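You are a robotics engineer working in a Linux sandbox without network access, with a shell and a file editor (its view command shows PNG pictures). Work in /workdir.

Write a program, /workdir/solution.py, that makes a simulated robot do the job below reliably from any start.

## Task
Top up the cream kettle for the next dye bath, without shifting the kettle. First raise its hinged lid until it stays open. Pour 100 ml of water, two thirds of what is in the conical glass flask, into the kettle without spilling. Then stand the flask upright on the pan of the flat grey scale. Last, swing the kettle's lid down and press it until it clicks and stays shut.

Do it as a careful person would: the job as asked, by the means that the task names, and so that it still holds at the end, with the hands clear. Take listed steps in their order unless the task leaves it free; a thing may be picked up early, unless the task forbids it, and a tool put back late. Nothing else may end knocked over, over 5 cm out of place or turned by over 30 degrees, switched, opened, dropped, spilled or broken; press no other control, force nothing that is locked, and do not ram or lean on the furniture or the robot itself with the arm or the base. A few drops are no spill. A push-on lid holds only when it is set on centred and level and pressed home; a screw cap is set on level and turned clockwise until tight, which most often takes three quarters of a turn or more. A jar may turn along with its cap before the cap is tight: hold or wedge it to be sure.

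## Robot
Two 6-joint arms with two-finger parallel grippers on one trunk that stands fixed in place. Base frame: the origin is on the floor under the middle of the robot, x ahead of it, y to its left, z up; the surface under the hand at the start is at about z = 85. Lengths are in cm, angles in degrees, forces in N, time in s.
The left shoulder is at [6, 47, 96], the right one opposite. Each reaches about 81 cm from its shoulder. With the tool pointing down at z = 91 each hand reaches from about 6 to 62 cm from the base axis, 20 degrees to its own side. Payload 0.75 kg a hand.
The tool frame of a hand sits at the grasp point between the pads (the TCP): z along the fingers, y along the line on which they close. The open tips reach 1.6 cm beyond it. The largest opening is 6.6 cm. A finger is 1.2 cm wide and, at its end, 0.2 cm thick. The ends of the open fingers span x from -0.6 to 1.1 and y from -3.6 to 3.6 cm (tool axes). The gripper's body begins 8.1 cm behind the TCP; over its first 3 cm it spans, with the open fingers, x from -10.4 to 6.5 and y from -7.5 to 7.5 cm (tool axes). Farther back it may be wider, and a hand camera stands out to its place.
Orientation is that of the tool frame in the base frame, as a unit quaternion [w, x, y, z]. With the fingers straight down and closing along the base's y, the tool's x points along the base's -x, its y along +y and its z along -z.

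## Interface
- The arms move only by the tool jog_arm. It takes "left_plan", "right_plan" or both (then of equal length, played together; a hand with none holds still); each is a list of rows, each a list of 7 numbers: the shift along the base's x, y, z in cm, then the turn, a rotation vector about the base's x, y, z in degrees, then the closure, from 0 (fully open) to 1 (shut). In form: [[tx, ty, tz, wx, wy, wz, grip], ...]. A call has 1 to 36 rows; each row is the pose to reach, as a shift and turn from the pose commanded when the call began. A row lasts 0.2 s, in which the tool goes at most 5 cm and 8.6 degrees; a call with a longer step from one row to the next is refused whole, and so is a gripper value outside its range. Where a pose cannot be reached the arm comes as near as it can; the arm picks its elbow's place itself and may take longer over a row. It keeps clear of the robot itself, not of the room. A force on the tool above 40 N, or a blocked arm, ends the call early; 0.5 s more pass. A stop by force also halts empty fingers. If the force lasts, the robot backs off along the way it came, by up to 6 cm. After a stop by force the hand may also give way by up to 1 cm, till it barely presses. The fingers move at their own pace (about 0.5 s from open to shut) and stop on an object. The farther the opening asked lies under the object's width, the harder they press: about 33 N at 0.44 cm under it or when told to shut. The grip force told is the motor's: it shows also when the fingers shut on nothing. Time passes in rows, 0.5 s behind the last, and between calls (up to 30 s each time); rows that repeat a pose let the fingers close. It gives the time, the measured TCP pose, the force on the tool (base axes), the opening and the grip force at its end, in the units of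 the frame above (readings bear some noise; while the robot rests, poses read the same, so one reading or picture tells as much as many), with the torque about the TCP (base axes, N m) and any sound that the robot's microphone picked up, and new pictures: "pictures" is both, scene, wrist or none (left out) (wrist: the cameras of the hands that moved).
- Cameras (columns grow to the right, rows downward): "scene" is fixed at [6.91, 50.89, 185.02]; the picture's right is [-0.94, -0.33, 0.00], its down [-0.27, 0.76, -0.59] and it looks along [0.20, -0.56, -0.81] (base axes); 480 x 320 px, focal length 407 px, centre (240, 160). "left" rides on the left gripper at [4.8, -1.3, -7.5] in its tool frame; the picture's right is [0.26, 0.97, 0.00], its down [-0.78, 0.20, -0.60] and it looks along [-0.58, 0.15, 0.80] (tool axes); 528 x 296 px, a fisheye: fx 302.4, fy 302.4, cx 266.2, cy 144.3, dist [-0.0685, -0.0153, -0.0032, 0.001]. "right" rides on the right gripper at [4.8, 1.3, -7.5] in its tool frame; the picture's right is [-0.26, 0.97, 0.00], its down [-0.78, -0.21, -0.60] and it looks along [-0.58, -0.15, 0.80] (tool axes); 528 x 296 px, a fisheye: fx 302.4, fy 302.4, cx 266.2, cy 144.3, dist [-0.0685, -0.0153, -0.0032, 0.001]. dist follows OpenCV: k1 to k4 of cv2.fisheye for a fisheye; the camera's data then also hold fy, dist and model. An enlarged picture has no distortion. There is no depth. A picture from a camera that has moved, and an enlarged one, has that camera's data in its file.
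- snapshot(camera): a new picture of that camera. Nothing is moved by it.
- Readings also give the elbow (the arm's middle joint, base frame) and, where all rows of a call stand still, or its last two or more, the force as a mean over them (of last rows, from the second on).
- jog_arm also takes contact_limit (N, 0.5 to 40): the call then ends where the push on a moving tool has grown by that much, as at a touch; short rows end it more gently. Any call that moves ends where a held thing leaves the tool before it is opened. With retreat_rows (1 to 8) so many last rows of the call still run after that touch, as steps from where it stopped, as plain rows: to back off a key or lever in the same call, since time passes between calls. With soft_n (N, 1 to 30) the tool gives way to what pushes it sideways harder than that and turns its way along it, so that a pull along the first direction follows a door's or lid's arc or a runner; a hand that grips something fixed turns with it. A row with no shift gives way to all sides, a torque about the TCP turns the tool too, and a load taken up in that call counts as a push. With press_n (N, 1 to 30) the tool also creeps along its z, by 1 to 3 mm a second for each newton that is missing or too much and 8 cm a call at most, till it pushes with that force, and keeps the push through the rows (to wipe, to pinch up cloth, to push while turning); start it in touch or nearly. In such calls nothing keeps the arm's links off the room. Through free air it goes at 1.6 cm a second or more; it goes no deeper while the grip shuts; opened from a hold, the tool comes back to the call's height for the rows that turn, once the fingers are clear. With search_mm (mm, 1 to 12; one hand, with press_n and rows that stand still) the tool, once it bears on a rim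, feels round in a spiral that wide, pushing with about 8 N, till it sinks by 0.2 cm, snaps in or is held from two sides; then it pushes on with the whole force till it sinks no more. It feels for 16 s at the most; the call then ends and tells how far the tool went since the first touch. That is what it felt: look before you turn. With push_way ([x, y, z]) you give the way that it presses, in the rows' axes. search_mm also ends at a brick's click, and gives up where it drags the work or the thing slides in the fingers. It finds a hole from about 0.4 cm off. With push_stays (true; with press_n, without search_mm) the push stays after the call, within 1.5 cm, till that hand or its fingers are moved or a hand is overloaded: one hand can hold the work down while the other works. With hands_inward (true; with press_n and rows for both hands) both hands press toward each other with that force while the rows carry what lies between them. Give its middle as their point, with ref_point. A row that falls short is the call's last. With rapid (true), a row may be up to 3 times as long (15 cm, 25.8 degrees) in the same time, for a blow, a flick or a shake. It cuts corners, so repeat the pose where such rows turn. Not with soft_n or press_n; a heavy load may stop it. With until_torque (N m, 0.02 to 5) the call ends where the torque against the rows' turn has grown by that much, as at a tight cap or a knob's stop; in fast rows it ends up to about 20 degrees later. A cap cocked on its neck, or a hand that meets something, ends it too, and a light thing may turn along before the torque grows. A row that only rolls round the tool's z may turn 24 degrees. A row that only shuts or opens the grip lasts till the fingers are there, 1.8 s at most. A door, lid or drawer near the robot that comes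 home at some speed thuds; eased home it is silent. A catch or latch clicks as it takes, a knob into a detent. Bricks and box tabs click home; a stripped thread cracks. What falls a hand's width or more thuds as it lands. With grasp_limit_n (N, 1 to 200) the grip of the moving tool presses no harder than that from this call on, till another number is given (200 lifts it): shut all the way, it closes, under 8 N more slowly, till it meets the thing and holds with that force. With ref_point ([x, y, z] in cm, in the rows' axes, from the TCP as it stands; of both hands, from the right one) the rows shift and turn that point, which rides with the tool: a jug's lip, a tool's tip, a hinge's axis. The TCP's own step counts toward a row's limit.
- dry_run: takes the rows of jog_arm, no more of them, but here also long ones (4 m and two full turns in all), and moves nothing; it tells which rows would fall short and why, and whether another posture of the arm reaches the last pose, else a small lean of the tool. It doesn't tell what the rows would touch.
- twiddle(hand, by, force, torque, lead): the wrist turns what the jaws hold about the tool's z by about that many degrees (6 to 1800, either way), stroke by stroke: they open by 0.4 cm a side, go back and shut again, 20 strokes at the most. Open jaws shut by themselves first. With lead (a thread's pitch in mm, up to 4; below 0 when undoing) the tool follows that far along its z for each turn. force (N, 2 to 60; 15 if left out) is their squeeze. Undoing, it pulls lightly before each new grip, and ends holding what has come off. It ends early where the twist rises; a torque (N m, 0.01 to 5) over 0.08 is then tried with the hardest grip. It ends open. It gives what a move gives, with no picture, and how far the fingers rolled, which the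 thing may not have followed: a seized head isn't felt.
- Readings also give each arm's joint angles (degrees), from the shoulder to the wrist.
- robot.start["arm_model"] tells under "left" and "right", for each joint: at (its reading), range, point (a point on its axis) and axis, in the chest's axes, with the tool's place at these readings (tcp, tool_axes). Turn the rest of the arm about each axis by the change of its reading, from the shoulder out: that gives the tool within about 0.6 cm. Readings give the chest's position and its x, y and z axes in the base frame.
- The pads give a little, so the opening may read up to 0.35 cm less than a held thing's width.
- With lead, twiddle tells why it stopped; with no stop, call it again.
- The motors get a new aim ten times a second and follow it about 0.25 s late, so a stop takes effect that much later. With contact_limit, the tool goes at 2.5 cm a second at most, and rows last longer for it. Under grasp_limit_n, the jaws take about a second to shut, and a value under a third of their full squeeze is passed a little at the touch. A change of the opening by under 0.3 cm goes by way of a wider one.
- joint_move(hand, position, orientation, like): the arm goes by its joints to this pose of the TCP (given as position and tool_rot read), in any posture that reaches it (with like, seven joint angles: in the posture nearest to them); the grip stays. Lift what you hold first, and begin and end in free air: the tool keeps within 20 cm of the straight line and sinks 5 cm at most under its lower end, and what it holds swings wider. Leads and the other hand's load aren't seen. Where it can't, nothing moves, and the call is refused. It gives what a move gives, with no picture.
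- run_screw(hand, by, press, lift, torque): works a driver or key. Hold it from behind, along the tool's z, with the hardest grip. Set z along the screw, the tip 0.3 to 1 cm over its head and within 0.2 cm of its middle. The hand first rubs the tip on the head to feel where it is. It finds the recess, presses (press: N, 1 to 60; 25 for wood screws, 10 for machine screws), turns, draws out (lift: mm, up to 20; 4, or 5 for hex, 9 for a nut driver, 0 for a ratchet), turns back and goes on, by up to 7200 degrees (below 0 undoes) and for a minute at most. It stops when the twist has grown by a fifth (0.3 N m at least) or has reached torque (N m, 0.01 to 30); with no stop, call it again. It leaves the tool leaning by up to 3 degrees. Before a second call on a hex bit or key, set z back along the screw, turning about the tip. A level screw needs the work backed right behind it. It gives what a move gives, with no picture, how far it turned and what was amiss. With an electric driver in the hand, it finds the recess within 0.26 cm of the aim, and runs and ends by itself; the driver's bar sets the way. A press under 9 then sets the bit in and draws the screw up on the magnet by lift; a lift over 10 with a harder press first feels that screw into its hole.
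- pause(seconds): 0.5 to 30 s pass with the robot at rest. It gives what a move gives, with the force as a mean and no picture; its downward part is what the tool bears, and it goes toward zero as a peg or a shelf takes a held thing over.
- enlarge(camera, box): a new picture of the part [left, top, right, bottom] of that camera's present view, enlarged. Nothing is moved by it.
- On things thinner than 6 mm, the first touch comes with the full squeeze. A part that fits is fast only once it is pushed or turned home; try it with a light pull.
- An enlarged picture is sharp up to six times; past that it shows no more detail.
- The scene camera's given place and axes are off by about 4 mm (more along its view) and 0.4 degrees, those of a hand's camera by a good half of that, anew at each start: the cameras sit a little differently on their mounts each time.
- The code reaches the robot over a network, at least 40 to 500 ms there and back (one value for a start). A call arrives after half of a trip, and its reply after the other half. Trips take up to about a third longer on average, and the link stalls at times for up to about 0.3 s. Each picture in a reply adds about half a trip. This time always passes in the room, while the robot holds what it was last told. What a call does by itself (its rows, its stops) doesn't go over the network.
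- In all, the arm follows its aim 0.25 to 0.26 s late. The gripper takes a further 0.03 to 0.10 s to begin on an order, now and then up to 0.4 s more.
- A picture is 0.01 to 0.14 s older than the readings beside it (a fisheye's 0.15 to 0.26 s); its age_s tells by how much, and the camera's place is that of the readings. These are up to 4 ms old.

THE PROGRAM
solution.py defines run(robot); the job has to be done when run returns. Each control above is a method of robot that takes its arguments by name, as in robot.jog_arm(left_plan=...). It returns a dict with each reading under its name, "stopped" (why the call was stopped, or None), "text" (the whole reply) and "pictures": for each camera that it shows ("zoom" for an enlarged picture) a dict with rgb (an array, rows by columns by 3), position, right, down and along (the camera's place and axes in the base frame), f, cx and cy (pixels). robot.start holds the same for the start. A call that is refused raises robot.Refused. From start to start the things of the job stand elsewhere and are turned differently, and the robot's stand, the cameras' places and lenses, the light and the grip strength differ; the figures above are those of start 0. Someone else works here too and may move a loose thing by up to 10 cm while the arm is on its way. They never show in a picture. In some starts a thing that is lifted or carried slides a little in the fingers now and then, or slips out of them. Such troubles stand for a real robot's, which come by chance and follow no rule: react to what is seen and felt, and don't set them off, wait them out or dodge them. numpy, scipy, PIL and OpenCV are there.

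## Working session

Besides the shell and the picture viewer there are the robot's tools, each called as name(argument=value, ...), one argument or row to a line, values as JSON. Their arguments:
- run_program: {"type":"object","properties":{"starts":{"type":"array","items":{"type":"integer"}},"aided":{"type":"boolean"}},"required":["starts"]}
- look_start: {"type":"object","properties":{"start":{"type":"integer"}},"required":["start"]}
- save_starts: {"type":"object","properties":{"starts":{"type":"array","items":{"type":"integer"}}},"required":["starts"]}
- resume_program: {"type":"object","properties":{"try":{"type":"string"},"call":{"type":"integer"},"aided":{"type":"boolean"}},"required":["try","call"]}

Start 0 reads:
t: 0.0
left_position: [30.03, 47.03, 115.8]
left_tool_rot: [-0.004, 0.0, 1.0, -0.001]
left_contact_force: [0.5, 0.6, 0.3]
left_torque: [0.06, -0.01, 0.02]
left_gripper_width: 6.6
left_grip_force: 0.1
left_joint angles: [-0.1, -19.2, 0.0, 90.8, 0.1, 108.9, -0.2]
left_elbow: [1.81, 47.0, 126.3]
right_position: [30.01, -47.09, 115.85]
right_tool_rot: [-0.003, -0.001, 1.0, -0.001]
right_contact_force: [-0.3, -0.3, -0.7]
right_torque: [0.04, 0.02, -0.01]
right_gripper_width: 6.6
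right_grip_force: 0.0
right_joint angles: [-0.1, -19.3, 0.0, 90.7, -0.1, 108.9, -0.2]
right_elbow: [1.7, -47.02, 126.31]
chest position: [-0.0, 0.02, 96.01]
chest axes: [[1.0, 0.0, 0.0], [0.0, 1.0, 0.0], [0.0, 0.0, 1.0]]
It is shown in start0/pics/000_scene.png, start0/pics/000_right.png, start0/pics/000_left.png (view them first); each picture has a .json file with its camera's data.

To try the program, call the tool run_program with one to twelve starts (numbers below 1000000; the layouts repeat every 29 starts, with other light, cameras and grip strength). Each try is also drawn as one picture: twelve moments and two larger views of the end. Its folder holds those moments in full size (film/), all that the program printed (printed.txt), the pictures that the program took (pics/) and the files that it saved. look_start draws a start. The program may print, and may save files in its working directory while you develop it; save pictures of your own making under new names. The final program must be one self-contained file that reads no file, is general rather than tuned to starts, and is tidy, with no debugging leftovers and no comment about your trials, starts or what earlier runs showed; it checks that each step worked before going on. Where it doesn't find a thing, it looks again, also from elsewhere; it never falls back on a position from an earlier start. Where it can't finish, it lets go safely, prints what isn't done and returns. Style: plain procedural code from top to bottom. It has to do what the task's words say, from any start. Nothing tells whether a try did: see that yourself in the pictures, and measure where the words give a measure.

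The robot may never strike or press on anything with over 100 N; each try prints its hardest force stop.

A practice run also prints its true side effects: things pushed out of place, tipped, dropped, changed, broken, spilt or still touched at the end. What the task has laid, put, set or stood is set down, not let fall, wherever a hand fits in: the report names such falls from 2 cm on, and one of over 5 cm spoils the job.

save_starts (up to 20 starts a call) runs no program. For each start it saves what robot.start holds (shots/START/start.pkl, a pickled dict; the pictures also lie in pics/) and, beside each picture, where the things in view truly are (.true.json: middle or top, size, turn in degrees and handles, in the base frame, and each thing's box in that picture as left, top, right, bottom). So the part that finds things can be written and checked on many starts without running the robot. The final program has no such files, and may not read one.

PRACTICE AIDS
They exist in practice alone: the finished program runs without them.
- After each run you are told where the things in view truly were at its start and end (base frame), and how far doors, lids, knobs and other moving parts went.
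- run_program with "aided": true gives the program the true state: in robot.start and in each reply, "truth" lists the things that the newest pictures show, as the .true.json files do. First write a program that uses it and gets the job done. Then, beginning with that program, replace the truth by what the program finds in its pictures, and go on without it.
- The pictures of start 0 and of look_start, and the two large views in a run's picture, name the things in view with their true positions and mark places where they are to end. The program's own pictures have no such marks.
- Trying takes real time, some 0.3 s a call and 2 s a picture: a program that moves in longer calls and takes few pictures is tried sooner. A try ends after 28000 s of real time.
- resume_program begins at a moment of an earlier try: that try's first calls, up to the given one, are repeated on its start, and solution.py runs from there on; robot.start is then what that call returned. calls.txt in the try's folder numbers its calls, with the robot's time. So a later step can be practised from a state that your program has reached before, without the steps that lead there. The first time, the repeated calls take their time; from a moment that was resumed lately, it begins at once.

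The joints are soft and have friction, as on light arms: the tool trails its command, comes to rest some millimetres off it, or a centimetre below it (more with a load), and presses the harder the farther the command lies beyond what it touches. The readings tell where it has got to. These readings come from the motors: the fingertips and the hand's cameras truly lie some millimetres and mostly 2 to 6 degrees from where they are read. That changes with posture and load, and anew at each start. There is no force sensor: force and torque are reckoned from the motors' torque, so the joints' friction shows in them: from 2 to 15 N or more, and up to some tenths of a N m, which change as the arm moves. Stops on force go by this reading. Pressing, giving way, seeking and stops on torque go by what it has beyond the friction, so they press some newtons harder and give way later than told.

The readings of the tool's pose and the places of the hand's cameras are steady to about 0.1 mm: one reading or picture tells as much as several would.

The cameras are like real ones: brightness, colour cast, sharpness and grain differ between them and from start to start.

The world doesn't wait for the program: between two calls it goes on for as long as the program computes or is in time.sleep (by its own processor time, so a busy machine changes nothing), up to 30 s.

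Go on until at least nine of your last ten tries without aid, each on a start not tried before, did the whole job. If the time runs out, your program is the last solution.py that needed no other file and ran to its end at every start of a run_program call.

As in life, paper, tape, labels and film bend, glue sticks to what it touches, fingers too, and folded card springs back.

```bash
cd /workdir; ls -laR . | head -50; cat start0/pics/*.json; nproc; free -g; python3 -c "import cv2, scipy, numpy; print(cv2.__version__, scipy.__version__, numpy.__version__)"
```

```text
.:
total 16
drwxr-xr-x  4 agent agent 4096 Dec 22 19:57 .
drwxr-xr-x 22 root  root  4096 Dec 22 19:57 ..
drwxr-xr-x  2 agent agent 4096 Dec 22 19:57 pics
drwxr-xr-x  3 agent agent 4096 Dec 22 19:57 start0

./pics:
total 8
drwxr-xr-x 2 agent agent 4096 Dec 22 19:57 .
drwxr-xr-x 4 agent agent 4096 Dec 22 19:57 ..

./start0:
total 12
drwxr-xr-x 3 agent agent 4096 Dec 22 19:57 .
drwxr-xr-x 4 agent agent 4096 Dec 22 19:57 ..
drwxr-xr-x 2 agent agent 4096 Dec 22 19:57 pics

./start0/pics:
total 756
drwxr-xr-x 2 agent agent   4096 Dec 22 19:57 .
drwxr-xr-x 3 agent agent   4096 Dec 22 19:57 ..
-rw-r--r-- 1 agent agent    273 Jan  1  1970 000_left.json
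-rw-r--r-- 1 agent agent 220193 Jan  1  1970 000_left.png
-rw-r--r-- 1 agent agent    276 Jan  1  1970 000_right.json
-rw-r--r-- 1 agent agent 266410 Jan  1  1970 000_right.png
-rw-r--r-- 1 agent agent    195 Jan  1  1970 000_scene.json
-rw-r--r-- 1 agent agent 258796 Jan  1  1970 000_scene.png
{"position": [25.33, 45.78, 123.33], "right": [-0.2569, 0.9664, 0.0011], "down": [0.7808, 0.2069, 0.5896], "along": [0.5696, 0.1524, -0.8077], "f": 302.4, "cx": 266.2, "cy": 144.3, "fy": 302.4, "dist": [-0.0685, -0.0153, -0.0032, 0.001], "model": "fisheye", "age_s": 0.233}{"position": [25.22, -45.88, 123.43], "right": [0.2538, 0.9672, -0.0027], "down": [0.7802, -0.2031, 0.5917], "along": [0.5718, -0.1523, -0.8061], "f": 302.4, "cx": 266.2, "cy": 144.3, "fy": 302.4, "dist": [-0.0685, -0.0153, -0.0032, 0.001], "model": "fisheye", "age_s": 0.225}{"position": [6.91, 50.89, 185.02], "right": [-0.9433, -0.332, 0.0], "down": [-0.2684, 0.7627, -0.5884], "along": [0.1953, -0.5551, -0.8085], "f": 407.3, "cx": 240.0, "cy": 160.0, "age_s": 0.072}2
               total        used        free      shared  buff/cache   available
Mem:               3           0           3           0           0           3
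Swap:              0           0           0
4.12.0 1.16.1 2.3.5
```

View /workdir/start0/pics/000_scene.png

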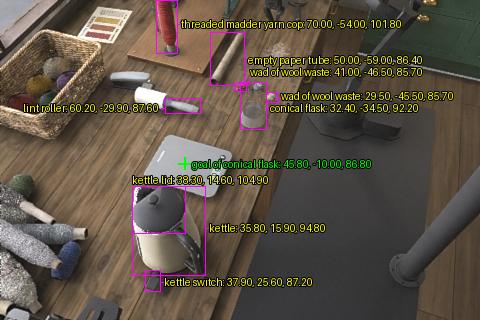

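View /workdir/start0/pics/000_right.png

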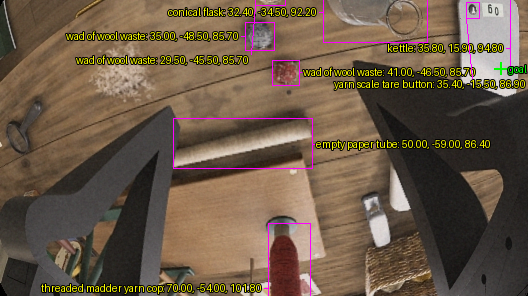

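View /workdir/start0/pics/000_left.png

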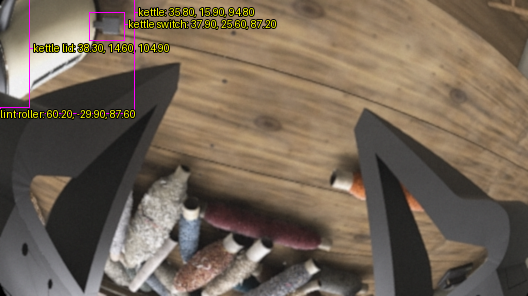

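save_starts(
  starts=[0,1,2,3,4,5,6,7,8,9,10,11,12,13,14,15,16,17,18,19],
)

```text
shots/0: start.pkl, pics/000_scene.true.json, pics/000_right.true.json, pics/000_left.true.json
shots/1: start.pkl, pics/000_scene.true.json, pics/000_right.true.json, pics/000_left.true.json
shots/2: start.pkl, pics/000_scene.true.json, pics/000_right.true.json, pics/000_left.true.json
shots/3: start.pkl, pics/000_scene.true.json, pics/000_right.true.json, pics/000_left.true.json
shots/4: start.pkl, pics/000_scene.true.json, pics/000_right.true.json, pics/000_left.true.json
shots/5: start.pkl, pics/000_scene.true.json, pics/000_right.true.json, pics/000_left.true.json
shots/6: start.pkl, pics/000_scene.true.json, pics/000_right.true.json, pics/000_left.true.json
shots/7: start.pkl, pics/000_scene.true.json, pics/000_right.true.json, pics/000_left.true.json
shots/8: start.pkl, pics/000_scene.true.json, pics/000_right.true.json, pics/000_left.true.json
shots/9: start.pkl, pics/000_scene.true.json, pics/000_right.true.json, pics/000_left.true.json
shots/10: start.pkl, pics/000_scene.true.json, pics/000_right.true.json, pics/000_left.true.json
shots/11: start.pkl, pics/000_scene.true.json, pics/000_right.true.json, pics/000_left.true.json
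shots/12: start.pkl, pics/000_scene.true.json, pics/000_right.true.json, pics/000_left.true.json
shots/13: start.pkl, pics/000_scene.true.json, pics/000_right.true.json, pics/000_left.true.json
shots/14: start.pkl, pics/000_scene.true.json, pics/000_right.true.json, pics/000_left.true.json
shots/15: start.pkl, pics/000_scene.true.json, pics/000_right.true.json, pics/000_left.true.json
shots/16: start.pkl, pics/000_scene.true.json, pics/000_right.true.json, pics/000_left.true.json
shots/17: start.pkl, pics/000_scene.true.json, pics/000_right.true.json, pics/000_left.true.json
shots/18: start.pkl, pics/000_scene.true.json, pics/000_right.true.json, pics/000_left.true.json
shots/19: start.pkl, pics/000_scene.true.json, pics/000_right.true.json, pics/000_left.true.json
```

look_start(
  start=1,
)

```text
t: 0.0
left_position: [30.04, 46.96, 115.78]
left_tool_rot: [-0.004, 0.0, 1.0, 0.001]
left_contact_force: [0.7, 0.4, 1.6]
left_torque: [0.03, 0.03, -0.03]
left_gripper_width: 6.6
left_grip_force: 0.0
left_joint angles: [0.1, -19.2, 0.0, 90.8, -0.1, 108.9, 0.1]
left_elbow: [1.7, 46.99, 126.3]
right_position: [30.03, -47.0, 115.83]
right_tool_rot: [-0.003, 0.002, 1.0, -0.001]
right_contact_force: [-0.6, 0.6, -0.4]
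right_torque: [-0.02, -0.03, 0.02]
right_gripper_width: 6.6
right_grip_force: 0.1
right_joint angles: [0.1, -19.3, 0.0, 90.8, -0.1, 108.9, 0.2]
right_elbow: [1.69, -46.99, 126.3]
chest position: [-0.01, -0.01, 95.99]
chest axes: [[1.0, 0.0, 0.0], [0.0, 1.0, 0.0], [0.0, 0.0, 1.0]]
pictures: runs/002_start1/pics/000_scene.png, runs/002_start1/pics/000_right.png, runs/002_start1/pics/000_left.png
```

save_starts(
  starts=[20,21,22,23,24,25,26,27,28,29,30,31,32,33,34,35,36,37,38,39],
)

```text
shots/20: start.pkl, pics/000_scene.true.json, pics/000_right.true.json, pics/000_left.true.json
shots/21: start.pkl, pics/000_scene.true.json, pics/000_right.true.json, pics/000_left.true.json
shots/22: start.pkl, pics/000_scene.true.json, pics/000_right.true.json, pics/000_left.true.json
shots/23: start.pkl, pics/000_scene.true.json, pics/000_right.true.json, pics/000_left.true.json
shots/24: start.pkl, pics/000_scene.true.json, pics/000_right.true.json, pics/000_left.true.json
shots/25: start.pkl, pics/000_scene.true.json, pics/000_right.true.json, pics/000_left.true.json
shots/26: start.pkl, pics/000_scene.true.json, pics/000_right.true.json, pics/000_left.true.json
shots/27: start.pkl, pics/000_scene.true.json, pics/000_right.true.json, pics/000_left.true.json
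shots/28: start.pkl, pics/000_scene.true.json, pics/000_right.true.json, pics/000_left.true.json
shots/29: start.pkl, pics/000_scene.true.json, pics/000_right.true.json, pics/000_left.true.json
shots/30: start.pkl, pics/000_scene.true.json, pics/000_right.true.json, pics/000_left.true.json
shots/31: start.pkl, pics/000_scene.true.json, pics/000_right.true.json, pics/000_left.true.json
shots/32: start.pkl, pics/000_scene.true.json, pics/000_right.true.json, pics/000_left.true.json
shots/33: start.pkl, pics/000_scene.true.json, pics/000_right.true.json, pics/000_left.true.json
shots/34: start.pkl, pics/000_scene.true.json, pics/000_right.true.json, pics/000_left.true.json
shots/35: start.pkl, pics/000_scene.true.json, pics/000_right.true.json, pics/000_left.true.json
shots/36: start.pkl, pics/000_scene.true.json, pics/000_right.true.json, pics/000_left.true.json
shots/37: start.pkl, pics/000_scene.true.json, pics/000_right.true.json, pics/000_left.true.json
shots/38: start.pkl, pics/000_scene.true.json, pics/000_right.true.json, pics/000_left.true.json
shots/39: start.pkl, pics/000_scene.true.json, pics/000_right.true.json, pics/000_left.true.json
```

```bash
cd /workdir; ls -R shots/0; cat shots/0/pics/000_scene.true.json; echo; cat shots/0/pics/000_right.true.json; python3 -c "
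import pickle
d=pickle.load(open('shots/0/start.pkl','rb'))
for k,v in d.items():
    if k=='pictures':
        for c,p in v.items(): print(c,{a:(b.shape if a=='rgb' else b) for a,b in p.items()})
    else: print(k,repr(v))
"
```

```text
shots/0:
pics
start.pkl

shots/0/pics:
000_left.json
000_left.png
000_left.true.json
000_right.json
000_right.png
000_right.true.json
000_scene.json
000_scene.png
000_scene.true.json
{"time_s": 0.0, "things": [{"name": "kettle lid", "centre": [38.3, 14.6, 104.9], "handles": [[39.8, 13.9, 107.2]], "moves": "turns", "axis": [-0.44, -0.9, 0.0], "pivot": [33.1, 17.2, 104.9], "now": -0.0, "shut_open": [0.0, 82.0], "box": [132, 186, 185, 233]}, {"name": "conical flask", "centre": [32.4, -34.5, 92.2], "size": [8.4, 8.4, 14.5], "yaw": 39.0, "tilt": 0, "foot_top_z": [85.0, 99.5], "box": [240, 82, 266, 129]}, {"name": "kettle", "centre": [35.8, 15.9, 94.8], "size": [21.9, 15.6, 19.6], "yaw": 154.0, "tilt": 0, "foot_top_z": [85.0, 104.6], "handles": [[27.4, 20.0, 96.3]], "box": [132, 186, 205, 275]}, {"name": "yarn scale pan", "top": [45.8, -10.0, 86.8], "size": [14.6, 14.0], "yaw": -90.0}, {"name": "wad of wool waste", "centre": [29.5, -45.5, 85.7], "size": [3.2, 3.2, 1.4], "yaw": 10.0, "tilt": 0, "foot_top_z": [85.0, 86.4], "box": [266, 92, 277, 102]}, {"name": "wad of wool waste", "centre": [35.0, -48.5, 85.7], "size": [3.2, 3.2, 1.4], "yaw": -40.0, "tilt": 0, "foot_top_z": [85.0, 86.4]}, {"name": "wad of wool waste", "centre": [41.0, -46.5, 85.7], "size": [3.2, 3.2, 1.4], "yaw": -90.0, "tilt": 0, "foot_top_z": [85.0, 86.4], "box": [235, 83, 246, 91]}, {"name": "kettle switch", "centre": [37.9, 25.6, 87.2], "handles": [[37.9, 26.1, 87.6]], "moves": "turns", "axis": [-1.0, -0.06, 0.0], "pivot": [38.1, 21.7, 87.2], "now": -0.0, "shut_open": [0.0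, 14.0], "box": [145, 270, 160, 291]}, {"name": "empty paper tube", "centre": [50.0, -59.0, 86.4], "size": [3.0, 3.0, 28.0], "yaw": 90.0, "tilt": 90, "foot_top_z": [84.8, 88.0], "box": [210, 32, 244, 85]}, {"name": "lint roller", "centre": [60.2, -29.9, 87.6], "size": [22.0, 2.9, 2.9], "yaw": 0.0, "tilt": 9, "foot_top_z": [85.9, 89.2], "handles": [[54.5, -29.9, 87.6]], "box": [165, 98, 200, 113]}, {"name": "yarn scale tare button", "centre": [35.4, -15.5, 86.9], "handles": [[35.4, -15.5, 87.1]], "moves": "slides", "axis": [0.0, 0.0, -1.0], "now": -0.0, "shut_open": [0.0, 0.2]}, {"name": "threaded madder yarn cop", "centre": [70.0, -54.0, 101.8], "size": [5.1, 5.1, 28.0], "yaw": -90.0, "tilt": 0, "foot_top_z": [87.8, 115.8], "box": [156, 0, 177, 53]}]}
{"time_s": 0.0, "things": [{"name": "kettle lid", "centre": [38.3, 14.6, 104.9], "handles": [[39.8, 13.9, 107.2]], "moves": "turns", "axis": [-0.44, -0.9, 0.0], "pivot": [33.1, 17.2, 104.9], "now": -0.0, "shut_open": [0.0, 82.0]}, {"name": "conical flask", "centre": [32.4, -34.5, 92.2], "size": [8.4, 8.4, 14.5], "yaw": 39.0, "tilt": 0, "foot_top_z": [85.0, 99.5], "box": [323, -38, 427, 42]}, {"name": "kettle", "centre": [35.8, 15.9, 94.8], "size": [21.9, 15.6, 19.6], "yaw": 154.0, "tilt": 0, "foot_top_z": [85.0, 104.6], "handles": [[27.4, 20.0, 96.3]], "box": [510, -28, 562, 72]}, {"name": "yarn scale pan", "top": [45.8, -10.0, 86.8], "size": [14.6, 14.0], "yaw": -90.0}, {"name": "wad of wool waste", "centre": [29.5, -45.5, 85.7], "size": [3.2, 3.2, 1.4], "yaw": 10.0, "tilt": 0, "foot_top_z": [85.0, 86.4], "box": [255, -23, 285, 5]}, {"name": "wad of wool waste", "centre": [35.0, -48.5, 85.7], "size": [3.2, 3.2, 1.4], "yaw": -40.0, "tilt": 0, "foot_top_z": [85.0, 86.4], "box": [245, 22, 274, 50]}, {"name": "wad of wool waste",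 "centre": [41.0, -46.5, 85.7], "size": [3.2, 3.2, 1.4], "yaw": -90.0, "tilt": 0, "foot_top_z": [85.0, 86.4], "box": [272, 60, 299, 85]}, {"name": "kettle switch", "centre": [37.9, 25.6, 87.2], "handles": [[37.9, 26.1, 87.6]], "moves": "turns", "axis": [-1.0, -0.06, 0.0], "pivot": [38.1, 21.7, 87.2], "now": -0.0, "shut_open": [0.0, 14.0]}, {"name": "empty paper tube", "centre": [50.0, -59.0, 86.4], "size": [3.0, 3.0, 28.0], "yaw": 90.0, "tilt": 90, "foot_top_z": [84.8, 88.0], "box": [173, 118, 312, 168]}, {"name": "lint roller", "centre": [60.2, -29.9, 87.6], "size": [22.0, 2.9, 2.9], "yaw": 0.0, "tilt": 9, "foot_top_z": [85.9, 89.2], "handles": [[54.5, -29.9, 87.6]]}, {"name": "yarn scale tare button", "centre": [35.4, -15.5, 86.9], "handles": [[35.4, -15.5, 87.1]], "moves": "slides", "axis": [0.0, 0.0, -1.0], "now": -0.0, "shut_open": [0.0, 0.2], "box": [466, 2, 479, 18]}, {"name": "threaded madder yarn cop", "centre": [70.0, -54.0, 101.8], "size": [5.1, 5.1, 28.0], "yaw": -90.0, "tilt": 0, "foot_top_z": [87.8, 115.8], "box": [268, 223, 310, 369]}]}stopped None
text 't: 0.0\nleft_position: [30.03, 47.03, 115.8]\nleft_tool_rot: [-0.004, 0.0, 1.0, -0.001]\nleft_contact_force: [0.5, 0.6, 0.3]\nleft_torque: [0.06, -0.01, 0.02]\nleft_gripper_width: 6.6\nleft_grip_force: 0.1\nleft_joint angles: [-0.1, -19.2, 0.0, 90.8, 0.1, 108.9, -0.2]\nleft_elbow: [1.81, 47.0, 126.3]\nright_position: [30.01, -47.09, 115.85]\nright_tool_rot: [-0.003, -0.001, 1.0, -0.001]\nright_contact_force: [-0.3, -0.3, -0.7]\nright_torque: [0.04, 0.02, -0.01]\nright_gripper_width: 6.6\nright_grip_force: 0.0\nright_joint angles: [-0.1, -19.3, 0.0, 90.7, -0.1, 108.9, -0.2]\nright_elbow: [1.7, -47.02, 126.31]\nchest position: [-0.0, 0.02, 96.01]\nchest axes: [[1.0, 0.0, 0.0], [0.0, 1.0, 0.0], [0.0, 0.0, 1.0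]]'
t 0.0
left_position [30.03, 47.03, 115.8]
left_tool_rot [-0.004, 0.0, 1.0, -0.001]
left_contact_force [0.5, 0.6, 0.3]
left_torque [0.06, -0.01, 0.02]
left_gripper_width 6.6
left_grip_force 0.1
left_joint angles [-0.1, -19.2, 0.0, 90.8, 0.1, 108.9, -0.2]
left_elbow [1.81, 47.0, 126.3]
right_position [30.01, -47.09, 115.85]
right_tool_rot [-0.003, -0.001, 1.0, -0.001]
right_contact_force [-0.3, -0.3, -0.7]
right_torque [0.04, 0.02, -0.01]
right_gripper_width 6.6
right_grip_force 0.0
right_joint angles [-0.1, -19.3, 0.0, 90.7, -0.1, 108.9, -0.2]
right_elbow [1.7, -47.02, 126.31]
chest position [-0.0, 0.02, 96.01]
chest axes [[1.0, 0.0, 0.0], [0.0, 1.0, 0.0], [0.0, 0.0, 1.0]]
scene {'position': array([  6.91,  50.89, 185.02]), 'right': array([-0.9433, -0.332 ,  0.    ]), 'down': array([-0.2684,  0.7627, -0.5884]), 'along': array([ 0.1953, -0.5551, -0.8085]), 'f': 407.3, 'cx': 240.0, 'cy': 160.0, 'age_s': 0.072, 'rgb': (320, 480, 3)}
right {'position': array([ 25.22, -45.88, 123.43]), 'right': array([ 0.2538,  0.9672, -0.0027]), 'down': array([ 0.7802, -0.2031,  0.5917]), 'along': array([ 0.5718, -0.1523, -0.8061]), 'f': 302.4, 'cx': 266.2, 'cy': 144.3, 'fy': 302.4, 'dist': array([-0.0685, -0.0153, -0.0032,  0.001 ]), 'model': 'fisheye', 'age_s': 0.225, 'rgb': (296, 528, 3)}
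left {'position': array([ 25.33,  45.78, 123.33]), 'right': array([-0.2569,  0.9664,  0.0011]), 'down': array([0.7808, 0.2069, 0.5896]), 'along': array([ 0.5696,  0.1524, -0.8077]), 'f': 302.4, 'cx': 266.2, 'cy': 144.3, 'fy': 302.4, 'dist': array([-0.0685, -0.0153, -0.0032,  0.001 ]), 'model': 'fisheye', 'age_s': 0.233, 'rgb': (296, 528, 3)}
arm_model {'left': {'at': [-0.14, -19.2, 0.0, 90.79, 0.09, 108.93, -0.18], 'range': [[-175.0, 175.0], [-104.0, 70.0], [0.0, 0.0], [2.0, 178.0], [-175.0, 175.0], [-105.0, 126.0], [-175.0, 175.0]], 'point': [[6.0, 47.0, -4.8], [6.0, 47.0, 0.0], [6.0, 47.0, 0.0], [1.76, 46.99, 30.29], [20.74, 47.04, 36.6], [30.23, 47.06, 39.76], [30.13, 47.04, 29.29]], 'axis': [[0.0, 0.0, -1.0], [-0.0024, 1.0, 0.0], [0.0, 0.0, 0.0], [-0.0024, 1.0, 0.0], [-0.9489, -0.0023, -0.3157], [-0.0019, 1.0, -0.0015], [0.0092, 0.0015, 1.0]], 'slides': [False, False, False, False, False, False, False], 'tcp': [30.05, 47.03, 19.79], 'tool_axes': [[-1.0, 0.0004, 0.0084], [0.0004, 1.0, -0.0015], [-0.0084, -0.0015, -1.0]]}, 'right': {'at': [-0.07, -19.3, 0.0, 90.75, -0.09, 108.92, -0.2], 'range': [[-175.0, 175.0], [-104.0, 70.0], [0.0, 0.0], [2.0, 178.0], [-175.0, 175.0], [-105.0, 126.0], [-175.0, 175.0]], 'point': [[6.0, -47.0, -4.81], [6.0, -47.0, 0.0], [6.0, -47.0, 0.0], [1.71, -46.99, 30.28], [20.67, -47.02, 36.65], [30.15, -47.03, 39.83], [30.08, -47.05, 29.35]], 'axis': [[0.0, 0.0, 1.0], [0.0013, 1.0, 0.0], [0.0, 0.0, 0.0], [0.0013, 1.0, 0.0], [0.948, -0.0012, 0.3182], [0.0018, 1.0, -0.0014], [-0.0065, -0.0014, -1.0]], 'slides': [False, False, False, False, False, False, False], 'tcp': [30.03, -47.06, 19.85], 'tool_axes': [[-1.0, -0.001, 0.0057], [-0.001, 1.0, -0.0014], [-0.0057, -0.0014, -1.0]]}}
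```

```bash
cd /workdir; cat > tab.py <<'E'
import json,pickle,numpy as np
for s in range(40):
    T={}
    for c in ['scene','left','right']:
        for t in json.load(open(f'shots/{s}/pics/000_{c}.true.json'))['things']:
            T.setdefault(t['name'],t)
    d=pickle.load(open(f'shots/{s}/start.pkl','rb'))
    k=T.get('kettle');l=T.get('kettle lid');f=T.get('conical flask');p=T.get('yarn scale pan');sw=T.get('kettle switch')
    print(s,'K',k['centre'],k['size'],k['yaw'],'L',l['centre'],l['handles'][0],l['pivot'],l['shut_open'][1],'F',f['centre'],f['size'],'P',p and (p['top'],p['size'],p['yaw']),'SW',sw['centre'])
print()
for s in range(40):
    d=pickle.load(open(f'shots/{s}/start.pkl','rb'))
    T={}
    for c in ['scene','left','right']:
        for t in json.load(open(f'shots/{s}/pics/000_{c}.true.json'))['things']:
            T.setdefault(t['name'],t)
    p=d['pictures']['scene']
    print(s,p['position'],p['along'],p['f'],d['chest position'],d['left_position'],d['right_position'],sorted(set(T)-{'kettle','kettle lid','conical flask','yarn scale pan','kettle switch'}))
E
python3 tab.py
python3 -c "
from PIL import Image
for j in range(0,40,8):
    im=Image.new('RGB',(480*4,320*2))
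    for i in range(8):
        im.paste(Image.open(f'shots/{j+i}/pics/000_scene.png'),((i%4)*480,(i//4)*320))
    im.save(f'pics/m{j}.png')
"
```

```text
0 K [35.8, 15.9, 94.8] [21.9, 15.6, 19.6] 154.0 L [38.3, 14.6, 104.9] [39.8, 13.9, 107.2] [33.1, 17.2, 104.9] 82.0 F [32.4, -34.5, 92.2] [8.4, 8.4, 14.5] P ([45.8, -10.0, 86.8], [14.6, 14.0], -90.0) SW [37.9, 25.6, 87.2]Traceback (most recent call last):
  File "/workdir/tab.py", line 9, in <module>
    print(s,'K',k['centre'],k['size'],k['yaw'],'L',l['centre'],l['handles'][0],l['pivot'],l['shut_open'][1],'F',f['centre'],f['size'],'P',p and (p['top'],p['size'],p['yaw']),'SW',sw['centre'])
                                                                                                                                                                                   ~~^^^^^^^^^^
TypeError: 'NoneType' object is not subscriptable
```

```bash
cd /workdir; sed -i "s/'SW',sw\['centre'\]/'SW',sw and sw['centre']/" tab.py; python3 tab.py
```

```text
0 K [35.8, 15.9, 94.8] [21.9, 15.6, 19.6] 154.0 L [38.3, 14.6, 104.9] [39.8, 13.9, 107.2] [33.1, 17.2, 104.9] 82.0 F [32.4, -34.5, 92.2] [8.4, 8.4, 14.5] P ([45.8, -10.0, 86.8], [14.6, 14.0], -90.0) SW [37.9, 25.6, 87.2]
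1 K [37.7, 8.4, 94.8] [21.9, 15.6, 19.6] -7.0 L [34.9, 8.8, 104.9] [33.3, 8.9, 107.2] [40.7, 8.1, 104.9] 82.0 F [32.0, -39.9, 92.2] [8.4, 8.4, 14.5] P ([45.8, -20.0, 86.8], [14.6, 14.0], -90.0) SW None
2 K [48.6, 11.8, 94.8] [21.9, 15.6, 19.6] -65.0 L [47.5, 14.4, 104.9] [46.8, 15.9, 107.2] [49.9, 9.1, 104.9] 82.0 F [36.8, -32.0, 92.2] [8.4, 8.4, 14.5] P ([50.8, -15.0, 86.8], [14.6, 14.0], -90.0) SW None
3 K [38.9, 14.2, 94.8] [21.9, 15.6, 19.6] 72.0 L [38.0, 11.5, 104.9] [37.5, 10.0, 107.2] [39.8, 17.1, 104.9] 82.0 F [28.9, -35.0, 92.2] [8.4, 8.4, 14.5] P ([45.8, -15.0, 86.8], [14.6, 14.0], -90.0) SW None
4 K [33.1, 2.6, 94.8] [21.9, 15.6, 19.6] -1.0 L [30.3, 2.6, 104.9] [28.7, 2.6, 107.2] [36.1, 2.5, 104.9] 82.0 F [40.2, -38.2, 92.2] [8.4, 8.4, 14.5] P ([45.8, -20.0, 86.8], [14.6, 14.0], -90.0) SW None
5 K [33.3, 10.4, 94.8] [21.9, 15.6, 19.6] 10.0 L [30.5, 10.0, 104.9] [28.9, 9.7, 107.2] [36.3, 11.0, 104.9] 82.0 F [30.2, -36.6, 92.2] [8.4, 8.4, 14.5] P ([45.8, -15.0, 86.8], [14.6, 14.0], -90.0) SW None
6 K [35.1, 6.0, 94.8] [21.9, 15.6, 19.6] 8.0 L [32.3, 5.7, 104.9] [30.7, 5.4, 107.2] [38.1, 6.4, 104.9] 82.0 F [25.8, -25.2, 92.2] [8.4, 8.4, 14.5] P ([45.8, -15.0, 86.8], [14.6, 14.0], -90.0) SW None
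7 K [40.3, 12.9, 94.8] [21.9, 15.6, 19.6] 72.0 L [39.4, 10.2, 104.9] [38.9, 8.7, 107.2] [41.2, 15.8, 104.9] 82.0 F [37.9, -32.5, 92.2] [8.4, 8.4, 14.5] P ([45.8, -10.0, 86.8], [14.6, 14.0], -90.0) SW None
8 K [40.9, 9.3, 94.8] [21.9, 15.6, 19.6] -24.0 L [38.3, 10.5, 104.9] [36.8, 11.1, 107.2] [43.6, 8.1, 104.9] 82.0 F [34.6, -46.5, 92.2] [8.4, 8.4, 14.5] P ([45.8, -20.0, 86.8], [14.6, 14.0], -90.0) SW None
9 K [47.4, 10.4, 94.8] [21.9, 15.6, 19.6] 6.0 L [44.6, 10.2, 104.9] [43.0, 10.0, 107.2] [50.4, 10.7, 104.9] 82.0 F [35.7, -34.7, 92.2] [8.4, 8.4, 14.5] P ([50.8, -15.0, 86.8], [14.6, 14.0], -90.0) SW None
10 K [34.6, 18.6, 94.8] [21.9, 15.6, 19.6] 33.0 L [32.3, 17.1, 104.9] [30.9, 16.2, 107.2] [37.2, 20.2, 104.9] 82.0 F [38.8, -24.6, 92.2] [8.4, 8.4, 14.5] P ([45.8, -10.0, 86.8], [14.6, 14.0], -90.0) SW None
11 K [31.6, 5.1, 94.8] [21.9, 15.6, 19.6] 7.0 L [28.8, 4.8, 104.9] [27.2, 4.5, 107.2] [34.6, 5.5, 104.9] 82.0 F [26.5, -41.4, 92.2] [8.4, 8.4, 14.5] P ([45.8, -15.0, 86.8], [14.6, 14.0], -90.0) SW None
12 K [32.7, 13.8, 94.8] [21.9, 15.6, 19.6] -74.0 L [31.9, 16.5, 104.9] [31.4, 18.0, 107.2] [33.5, 10.9, 104.9] 82.0 F [34.0, -38.5, 92.2] [8.4, 8.4, 14.5] P ([45.8, -15.0, 86.8], [14.6, 14.0], -90.0) SW None
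13 K [35.4, 14.2, 94.8] [21.9, 15.6, 19.6] -136.0 L [37.5, 16.1, 104.9] [38.6, 17.3, 107.2] [33.3, 12.2, 104.9] 82.0 F [33.1, -39.3, 92.2] [8.4, 8.4, 14.5] P ([45.8, -15.0, 86.8], [14.6, 14.0], -90.0) SW [27.0, 19.5, 87.2]
14 K [43.1, 18.9, 94.8] [21.9, 15.6, 19.6] 112.0 L [44.1, 16.3, 104.9] [44.8, 14.8, 107.2] [42.0, 21.7, 104.9] 82.0 F [40.1, -41.1, 92.2] [8.4, 8.4, 14.5] P ([45.8, -15.0, 86.8], [14.6, 14.0], -90.0) SW [51.1, 24.8, 87.2]
15 K [40.9, 13.3, 94.8] [21.9, 15.6, 19.6] 123.0 L [42.4, 11.0, 104.9] [43.3, 9.6, 107.2] [39.2, 15.8, 104.9] 82.0 F [38.0, -37.8, 92.2] [8.4, 8.4, 14.5] P ([50.8, -15.0, 86.8], [14.6, 14.0], -90.0) SW [47.6, 20.6, 87.2]
16 K [37.6, 9.5, 94.8] [21.9, 15.6, 19.6] -65.0 L [36.5, 12.1, 104.9] [35.8, 13.6, 107.2] [38.9, 6.8, 104.9] 82.0 F [36.5, -35.3, 92.2] [8.4, 8.4, 14.5] P ([45.8, -15.0, 86.8], [14.6, 14.0], -90.0) SW None
17 K [31.4, 14.0, 94.8] [21.9, 15.6, 19.6] -156.0 L [34.0, 15.1, 104.9] [35.5, 15.8, 107.2] [28.7, 12.8, 104.9] 82.0 F [42.1, -27.3, 92.2] [8.4, 8.4, 14.5] P ([45.8, -10.0, 86.8], [14.6, 14.0], -90.0) SW [25.3, 21.9, 87.2]
18 K [46.9, 9.3, 94.8] [21.9, 15.6, 19.6] 20.0 L [44.2, 8.4, 104.9] [42.7, 7.8, 107.2] [49.7, 10.3, 104.9] 82.0 F [36.7, -35.0, 92.2] [8.4, 8.4, 14.5] P ([50.8, -15.0, 86.8], [14.6, 14.0], -90.0) SW None
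19 K [44.6, 7.3, 94.8] [21.9, 15.6, 19.6] -92.0 L [44.7, 10.1, 104.9] [44.7, 11.7, 107.2] [44.5, 4.3, 104.9] 82.0 F [34.5, -45.8, 92.2] [8.4, 8.4, 14.5] P ([45.8, -20.0, 86.8], [14.6, 14.0], -90.0) SW None
20 K [36.2, 8.9, 94.8] [21.9, 15.6, 19.6] -124.0 L [37.8, 11.2, 104.9] [38.6, 12.6, 107.2] [34.5, 6.4, 104.9] 82.0 F [41.5, -42.1, 92.2] [8.4, 8.4, 14.5] P ([45.8, -15.0, 86.8], [14.6, 14.0], -90.0) SW None
21 K [35.9, 13.3, 94.8] [21.9, 15.6, 19.6] -151.0 L [38.4, 14.6, 104.9] [39.8, 15.4, 107.2] [33.3, 11.9, 104.9] 82.0 F [32.7, -30.5, 92.2] [8.4, 8.4, 14.5] P ([45.8, -15.0, 86.8], [14.6, 14.0], -90.0) SW [29.2, 20.6, 87.2]
22 K [32.0, 14.0, 94.8] [21.9, 15.6, 19.6] 107.0 L [32.8, 11.3, 104.9] [33.3, 9.8, 107.2] [31.2, 16.9, 104.9] 82.0 F [27.5, -37.5, 92.2] [8.4, 8.4, 14.5] P ([45.8, -20.0, 86.8], [14.6, 14.0], -90.0) SW [40.6, 19.1, 87.2]
23 K [40.8, 3.0, 94.8] [21.9, 15.6, 19.6] 8.0 L [38.0, 2.7, 104.9] [36.4, 2.4, 107.2] [43.8, 3.4, 104.9] 82.0 F [25.7, -45.8, 92.2] [8.4, 8.4, 14.5] P ([45.8, -20.0, 86.8], [14.6, 14.0], -90.0) SW None
24 K [33.0, 14.6, 94.8] [21.9, 15.6, 19.6] 88.0 L [32.9, 11.8, 104.9] [32.9, 10.2, 107.2] [33.1, 17.6, 104.9] 82.0 F [36.8, -35.8, 92.2] [8.4, 8.4, 14.5] P ([45.8, -10.0, 86.8], [14.6, 14.0], -90.0) SW [42.7, 16.8, 87.2]
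25 K [39.6, 13.5, 94.8] [21.9, 15.6, 19.6] -3.0 L [36.8, 13.7, 104.9] [35.2, 13.8, 107.2] [42.6, 13.4, 104.9] 82.0 F [38.3, -30.5, 92.2] [8.4, 8.4, 14.5] P ([50.8, -15.0, 86.8], [14.6, 14.0], -90.0) SW None
26 K [33.0, 8.8, 94.8] [21.9, 15.6, 19.6] 71.0 L [32.1, 6.1, 104.9] [31.6, 4.6, 107.2] [34.0, 11.6, 104.9] 82.0 F [30.4, -40.6, 92.2] [8.4, 8.4, 14.5] P ([45.8, -15.0, 86.8], [14.6, 14.0], -90.0) SW None
27 K [41.0, 13.9, 94.8] [21.9, 15.6, 19.6] 29.0 L [38.6, 12.6, 104.9] [37.2, 11.8, 107.2] [43.7, 15.4, 104.9] 82.0 F [36.2, -27.1, 92.2] [8.4, 8.4, 14.5] P ([50.8, -10.0, 86.8], [14.6, 14.0], -90.0) SW None
28 K [36.7, 11.7, 94.8] [21.9, 15.6, 19.6] 22.0 L [34.1, 10.7, 104.9] [32.6, 10.0, 107.2] [39.5, 12.8, 104.9] 82.0 F [37.6, -39.9, 92.2] [8.4, 8.4, 14.5] P ([45.8, -15.0, 86.8], [14.6, 14.0], -90.0) SW None
29 K [35.8, 15.9, 94.8] [21.9, 15.6, 19.6] 154.0 L [38.3, 14.6, 104.9] [39.8, 13.9, 107.2] [33.1, 17.2, 104.9] 82.0 F [32.4, -34.5, 92.2] [8.4, 8.4, 14.5] P ([45.8, -10.0, 86.8], [14.6, 14.0], -90.0) SW [37.9, 25.6, 87.2]
30 K [37.7, 8.4, 94.8] [21.9, 15.6, 19.6] -7.0 L [34.9, 8.8, 104.9] [33.3, 8.9, 107.2] [40.7, 8.1, 104.9] 82.0 F [32.0, -39.9, 92.2] [8.4, 8.4, 14.5] P ([45.8, -20.0, 86.8], [14.6, 14.0], -90.0) SW None
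31 K [48.6, 11.8, 94.8] [21.9, 15.6, 19.6] -65.0 L [47.5, 14.4, 104.9] [46.8, 15.9, 107.2] [49.9, 9.1, 104.9] 82.0 F [36.8, -32.0, 92.2] [8.4, 8.4, 14.5] P ([50.8, -15.0, 86.8], [14.6, 14.0], -90.0) SW None
32 K [38.9, 14.2, 94.8] [21.9, 15.6, 19.6] 72.0 L [38.0, 11.5, 104.9] [37.5, 10.0, 107.2] [39.8, 17.1, 104.9] 82.0 F [28.9, -35.0, 92.2] [8.4, 8.4, 14.5] P ([45.8, -15.0, 86.8], [14.6, 14.0], -90.0) SW None
33 K [33.1, 2.6, 94.8] [21.9, 15.6, 19.6] -1.0 L [30.3, 2.6, 104.9] [28.7, 2.6, 107.2] [36.1, 2.5, 104.9] 82.0 F [40.2, -38.2, 92.2] [8.4, 8.4, 14.5] P ([45.8, -20.0, 86.8], [14.6, 14.0], -90.0) SW None
34 K [33.3, 10.4, 94.8] [21.9, 15.6, 19.6] 10.0 L [30.5, 10.0, 104.9] [28.9, 9.7, 107.2] [36.3, 11.0, 104.9] 82.0 F [30.2, -36.6, 92.2] [8.4, 8.4, 14.5] P ([45.8, -15.0, 86.8], [14.6, 14.0], -90.0) SW None
35 K [35.1, 6.0, 94.8] [21.9, 15.6, 19.6] 8.0 L [32.3, 5.7, 104.9] [30.7, 5.4, 107.2] [38.1, 6.4, 104.9] 82.0 F [25.8, -25.2, 92.2] [8.4, 8.4, 14.5] P ([45.8, -15.0, 86.8], [14.6, 14.0], -90.0) SW None
36 K [40.3, 12.9, 94.8] [21.9, 15.6, 19.6] 72.0 L [39.4, 10.2, 104.9] [38.9, 8.7, 107.2] [41.2, 15.8, 104.9] 82.0 F [37.9, -32.5, 92.2] [8.4, 8.4, 14.5] P ([45.8, -10.0, 86.8], [14.6, 14.0], -90.0) SW None
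37 K [40.9, 9.3, 94.8] [21.9, 15.6, 19.6] -24.0 L [38.3, 10.5, 104.9] [36.8, 11.1, 107.2] [43.6, 8.1, 104.9] 82.0 F [34.6, -46.5, 92.2] [8.4, 8.4, 14.5] P ([45.8, -20.0, 86.8], [14.6, 14.0], -90.0) SW None
38 K [47.4, 10.4, 94.8] [21.9, 15.6, 19.6] 6.0 L [44.6, 10.2, 104.9] [43.0, 10.0, 107.2] [50.4, 10.7, 104.9] 82.0 F [35.7, -34.7, 92.2] [8.4, 8.4, 14.5] P ([50.8, -15.0, 86.8], [14.6, 14.0], -90.0) SW None
39 K [34.6, 18.6, 94.8] [21.9, 15.6, 19.6] 33.0 L [32.3, 17.1, 104.9] [30.9, 16.2, 107.2] [37.2, 20.2, 104.9] 82.0 F [38.8, -24.6, 92.2] [8.4, 8.4, 14.5] P ([45.8, -10.0, 86.8], [14.6, 14.0], -90.0) SW None

0 [  6.91  50.89 185.02] [ 0.1953 -0.5551 -0.8085] 407.3 [-0.0, 0.02, 96.01] [30.03, 47.03, 115.8] [30.01, -47.09, 115.85] ['empty paper tube', 'lint roller', 'threaded madder yarn cop', 'wad of wool waste', 'yarn scale tare button']
1 [ -7.32  54.12 178.49] [ 0.3896 -0.5339 -0.7504] 401.7 [-0.01, -0.01, 95.99] [30.04, 46.96, 115.78] [30.03, -47.0, 115.83] ['empty paper tube', 'lint roller', 'rust yarn cop', 'wad of wool waste', 'yarn scale', 'yarn scale tare button']
2 [ 29.09 -53.68 187.  ] [ 0.0496  0.5417 -0.8391] 320.9 [0.0, -0.0, 95.99] [30.03, 46.96, 115.77] [30.04, -47.04, 115.86] ['empty paper tube', 'lint roller', 'wad of wool waste', 'yarn scale tare button']
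3 [ 85.66  16.05 183.  ] [-0.6066 -0.1372 -0.7831] 366.6 [-0.0, -0.01, 95.99] [30.05, 46.98, 115.81] [30.05, -47.03, 115.82] ['empty paper tube', 'lint roller', 'rust yarn cop', 'threaded madder yarn cop', 'wad of wool waste', 'yarn scale tare button']
4 [ 78.94  43.29 178.43] [-0.5131 -0.5234 -0.6803] 439.6 [-0.0, 0.0, 95.99] [30.06, 47.03, 115.83] [30.05, -47.01, 115.8] ['empty paper tube', 'lint roller', 'rust yarn cop', 'wad of wool waste', 'yarn scale', 'yarn scale tare button']
5 [ 94.21  31.09 168.59] [-0.7292 -0.2744 -0.6269] 385.8 [-0.02, -0.02, 96.0] [30.07, 47.0, 115.75] [30.05, -46.94, 115.87] ['empty paper tube', 'lint roller', 'rust yarn cop', 'threaded madder yarn cop', 'wad of wool waste', 'yarn scale tare button']
6 [ 89.3   31.07 172.5 ] [-0.6879 -0.2783 -0.6704] 384.6 [-0.01, 0.01, 95.99] [30.03, 46.95, 115.78] [30.02, -46.98, 115.82] ['empty paper tube', 'lint roller', 'rust yarn cop', 'threaded madder yarn cop', 'wad of wool waste', 'yarn scale tare button']
7 [-26.89  69.89 200.13] [ 0.4649 -0.5255 -0.7126] 439.6 [-0.0, 0.01, 96.0] [30.03, 46.99, 115.8] [30.05, -46.97, 115.81] ['empty paper tube', 'lint roller', 'threaded madder yarn cop', 'wad of wool waste', 'yarn scale tare button']
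8 [107.43  69.96 191.88] [-0.6088 -0.5195 -0.5995] 439.6 [0.01, 0.01, 96.01] [30.02, 47.04, 115.87] [30.09, -47.05, 115.8] ['empty paper tube', 'lint roller', 'rust yarn cop', 'wad of wool waste', 'yarn scale', 'yarn scale tare button']
9 [ 91.19  56.27 158.49] [-0.6844 -0.5161 -0.515 ] 439.6 [0.0, -0.0, 95.99] [30.03, 47.05, 115.8] [30.07, -47.01, 115.85] ['empty paper tube', 'lint roller', 'wad of wool waste', 'yarn scale tare button']
10 [ 62.37  65.76 167.1 ] [-0.3774 -0.6387 -0.6705] 439.6 [-0.0, -0.01, 95.98] [30.08, 46.97, 115.79] [30.08, -46.95, 115.83] ['empty paper tube', 'lint roller', 'threaded madder yarn cop', 'wad of wool waste', 'yarn scale tare button']
11 [ 79.05  30.2  184.33] [-0.5786 -0.2775 -0.7669] 405.9 [-0.01, -0.0, 95.99] [30.07, 47.02, 115.79] [30.06, -47.01, 115.8] ['empty paper tube', 'lint roller', 'rust yarn cop', 'threaded madder yarn cop', 'wad of wool waste', 'yarn scale tare button']
12 [ 98.34  36.97 161.24] [-0.7714 -0.3289 -0.5448] 392.9 [-0.01, 0.0, 96.01] [30.04, 47.0, 115.83] [30.06, -46.94, 115.81] ['empty paper tube', 'lint roller', 'rust yarn cop', 'threaded madder yarn cop', 'wad of wool waste', 'yarn scale tare button']
13 [ 96.19  29.45 169.4 ] [-0.7348 -0.2545 -0.6287] 388.4 [0.01, -0.0, 96.0] [30.03, 46.98, 115.79] [30.06, -47.02, 115.84] ['empty paper tube', 'lint roller', 'rust yarn cop', 'threaded madder yarn cop', 'wad of wool waste', 'yarn scale tare button']
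14 [ 13.71  55.32 185.06] [ 0.1921 -0.5823 -0.79  ] 377.4 [0.01, 0.01, 96.0] [30.02, 47.05, 115.81] [30.02, -47.03, 115.85] ['empty paper tube', 'lint roller', 'rust yarn cop', 'threaded madder yarn cop', 'wad of wool waste', 'yarn scale tare button']
15 [ 82.83  52.78 170.96] [-0.5341 -0.5739 -0.6208] 439.6 [0.01, -0.0, 96.0] [30.07, 47.03, 115.8] [30.04, -47.0, 115.84] ['empty paper tube', 'lint roller', 'wad of wool waste', 'yarn scale tare button']
16 [ 94.86 -20.68 176.02] [-0.6719  0.1687 -0.7211] 360.7 [-0.01, 0.01, 96.01] [30.03, 47.04, 115.82] [30.06, -46.99, 115.88] ['empty paper tube', 'lint roller', 'rust yarn cop', 'threaded madder yarn cop', 'wad of wool waste', 'yarn scale tare button']
17 [-17.43  66.96 209.59] [ 0.3871 -0.4829 -0.7855] 439.6 [-0.02, -0.01, 95.99] [30.05, 46.98, 115.78] [30.06, -47.02, 115.84] ['empty paper tube', 'lint roller', 'threaded madder yarn cop', 'wad of wool waste', 'yarn scale tare button']
18 [  7.95  66.25 170.  ] [ 0.2316 -0.6645 -0.7106] 363.3 [-0.01, -0.0, 95.98] [30.02, 47.05, 115.77] [30.04, -46.98, 115.84] ['empty paper tube', 'lint roller', 'wad of wool waste', 'yarn scale tare button']
19 [111.53 -11.83 164.97] [-0.7985  0.0828 -0.5962] 380.1 [-0.0, -0.0, 96.0] [30.06, 46.98, 115.78] [30.07, -47.05, 115.84] ['empty paper tube', 'lint roller', 'rust yarn cop', 'wad of wool waste', 'yarn scale', 'yarn scale tare button']
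20 [103.01   7.1  176.43] [-0.733  -0.0666 -0.6769] 378.1 [0.0, 0.02, 96.0] [30.06, 47.0, 115.8] [30.06, -47.04, 115.8] ['empty paper tube', 'lint roller', 'rust yarn cop', 'threaded madder yarn cop', 'wad of wool waste', 'yarn scale tare button']
21 [105.2  -15.96 163.21] [-0.7887  0.1312 -0.6006] 359.5 [0.01, -0.01, 96.01] [30.04, 47.01, 115.83] [30.07, -46.97, 115.81] ['empty paper tube', 'lint roller', 'rust yarn cop', 'threaded madder yarn cop', 'wad of wool waste']
22 [ 82.28  21.92 183.29] [-0.6074 -0.1958 -0.7699] 376.2 [-0.0, -0.01, 96.0] [30.05, 46.99, 115.82] [30.08, -47.06, 115.87] ['empty paper tube', 'lint roller', 'rust yarn cop', 'wad of wool waste', 'yarn scale', 'yarn scale tare button']
23 [102.45  24.55 165.5 ] [-0.7772 -0.2031 -0.5955] 380.5 [-0.01, -0.02, 95.99] [30.05, 46.96, 115.82] [30.01, -47.05, 115.82] ['empty paper tube', 'lint roller', 'rust yarn cop', 'wad of wool waste', 'yarn scale', 'yarn scale tare button']
24 [ 20.39  57.35 183.44] [ 0.0394 -0.6251 -0.7795] 423.3 [-0.01, -0.01, 96.0] [30.04, 47.04, 115.82] [30.09, -47.0, 115.82] ['empty paper tube', 'lint roller', 'threaded madder yarn cop', 'wad of wool waste', 'yarn scale tare button']
25 [ 74.07  67.79 160.42] [-0.5039 -0.6713 -0.5436] 439.6 [0.01, 0.01, 96.0] [30.01, 46.97, 115.81] [30.06, -47.03, 115.84] ['empty paper tube', 'lint roller', 'wad of wool waste', 'yarn scale tare button']
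26 [ 79.59  31.96 184.28] [-0.5395 -0.3893 -0.7466] 439.6 [-0.01, -0.01, 95.98] [30.01, 47.0, 115.8] [30.07, -47.05, 115.85] ['empty paper tube', 'lint roller', 'rust yarn cop', 'threaded madder yarn cop', 'wad of wool waste', 'yarn scale tare button']
27 [ 99.12   4.29 177.72] [-0.6813 -0.0338 -0.7313] 378.9 [-0.0, -0.01, 96.0] [30.06, 47.02, 115.77] [30.02, -46.96, 115.85] ['empty paper tube', 'lint roller', 'wad of wool waste']
28 [ 53.83 -52.75 184.95] [-0.3055  0.4418 -0.8435] 288.8 [-0.01, 0.01, 96.01] [30.01, 47.01, 115.83] [30.03, -47.0, 115.8] ['empty paper tube', 'lint roller', 'rust yarn cop', 'threaded madder yarn cop', 'wad of wool waste', 'yarn scale tare button']
29 [ 67.88 -67.32 162.11] [-0.4771  0.6422 -0.6   ] 333.1 [0.0, 0.02, 96.0] [30.06, 47.04, 115.77] [30.02, -47.07, 115.86] ['empty paper tube', 'lint roller', 'threaded madder yarn cop', 'wad of wool waste', 'yarn scale tare button']
30 [108.49   4.14 162.53] [-0.8145 -0.0315 -0.5792] 372.8 [0.02, 0.03, 95.99] [30.04, 46.98, 115.77] [30.03, -47.0, 115.83] ['empty paper tube', 'lint roller', 'rust yarn cop', 'wad of wool waste', 'yarn scale', 'yarn scale tare button']
31 [ 74.04  62.07 169.46] [-0.4934 -0.592  -0.6373] 439.6 [0.01, 0.01, 96.0] [30.05, 46.99, 115.77] [30.02, -47.04, 115.88] ['empty paper tube', 'lint roller', 'wad of wool waste', 'yarn scale tare button']
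32 [ 56.17  68.67 167.45] [-0.2891 -0.6815 -0.6723] 400.4 [-0.01, -0.0, 96.01] [30.04, 46.99, 115.8] [30.03, -47.04, 115.81] ['empty paper tube', 'lint roller', 'rust yarn cop', 'threaded madder yarn cop', 'wad of wool waste', 'yarn scale tare button']
33 [ 97.64  29.85 168.26] [-0.7461 -0.2769 -0.6056] 378.0 [0.01, 0.01, 96.0] [30.05, 47.04, 115.83] [30.06, -47.02, 115.82] ['empty paper tube', 'lint roller', 'rust yarn cop', 'wad of wool waste', 'yarn scale', 'yarn scale tare button']
34 [ 52.78  74.27 160.8 ] [-0.2863 -0.7526 -0.5929] 420.6 [-0.0, 0.03, 96.0] [30.08, 47.02, 115.75] [30.03, -46.95, 115.88] ['empty paper tube', 'lint roller', 'rust yarn cop', 'threaded madder yarn cop', 'wad of wool waste', 'yarn scale tare button']
35 [ 81.45   8.59 186.  ] [-0.575  -0.0745 -0.8148] 359.5 [0.0, 0.01, 95.99] [30.02, 46.98, 115.79] [30.01, -46.99, 115.8] ['empty paper tube', 'lint roller', 'rust yarn cop', 'threaded madder yarn cop', 'wad of wool waste', 'yarn scale tare button']
36 [ 92.96  48.79 162.35] [-0.71   -0.4348 -0.5539] 435.1 [-0.01, 0.01, 95.99] [30.03, 46.98, 115.79] [30.03, -46.97, 115.81] ['empty paper tube', 'lint roller', 'threaded madder yarn cop', 'wad of wool waste', 'yarn scale tare button']
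37 [ 85.72  31.09 185.06] [-0.5945 -0.2906 -0.7497] 402.0 [-0.02, -0.01, 95.99] [30.03, 47.03, 115.87] [30.09, -47.03, 115.79] ['empty paper tube', 'lint roller', 'rust yarn cop', 'wad of wool waste', 'yarn scale', 'yarn scale tare button']
38 [ 87.35  59.21 159.31] [-0.6485 -0.5563 -0.5197] 439.6 [-0.01, 0.0, 96.02] [30.03, 47.06, 115.82] [30.06, -47.03, 115.84] ['empty paper tube', 'lint roller', 'wad of wool waste', 'yarn scale tare button']
39 [108.64   9.46 157.77] [-0.8384 -0.0805 -0.5391] 366.9 [-0.0, -0.01, 96.01] [30.09, 46.97, 115.82] [30.08, -46.97, 115.83] ['empty paper tube', 'lint roller', 'threaded madder yarn cop', 'wad of wool waste', 'yarn scale tare button']
```

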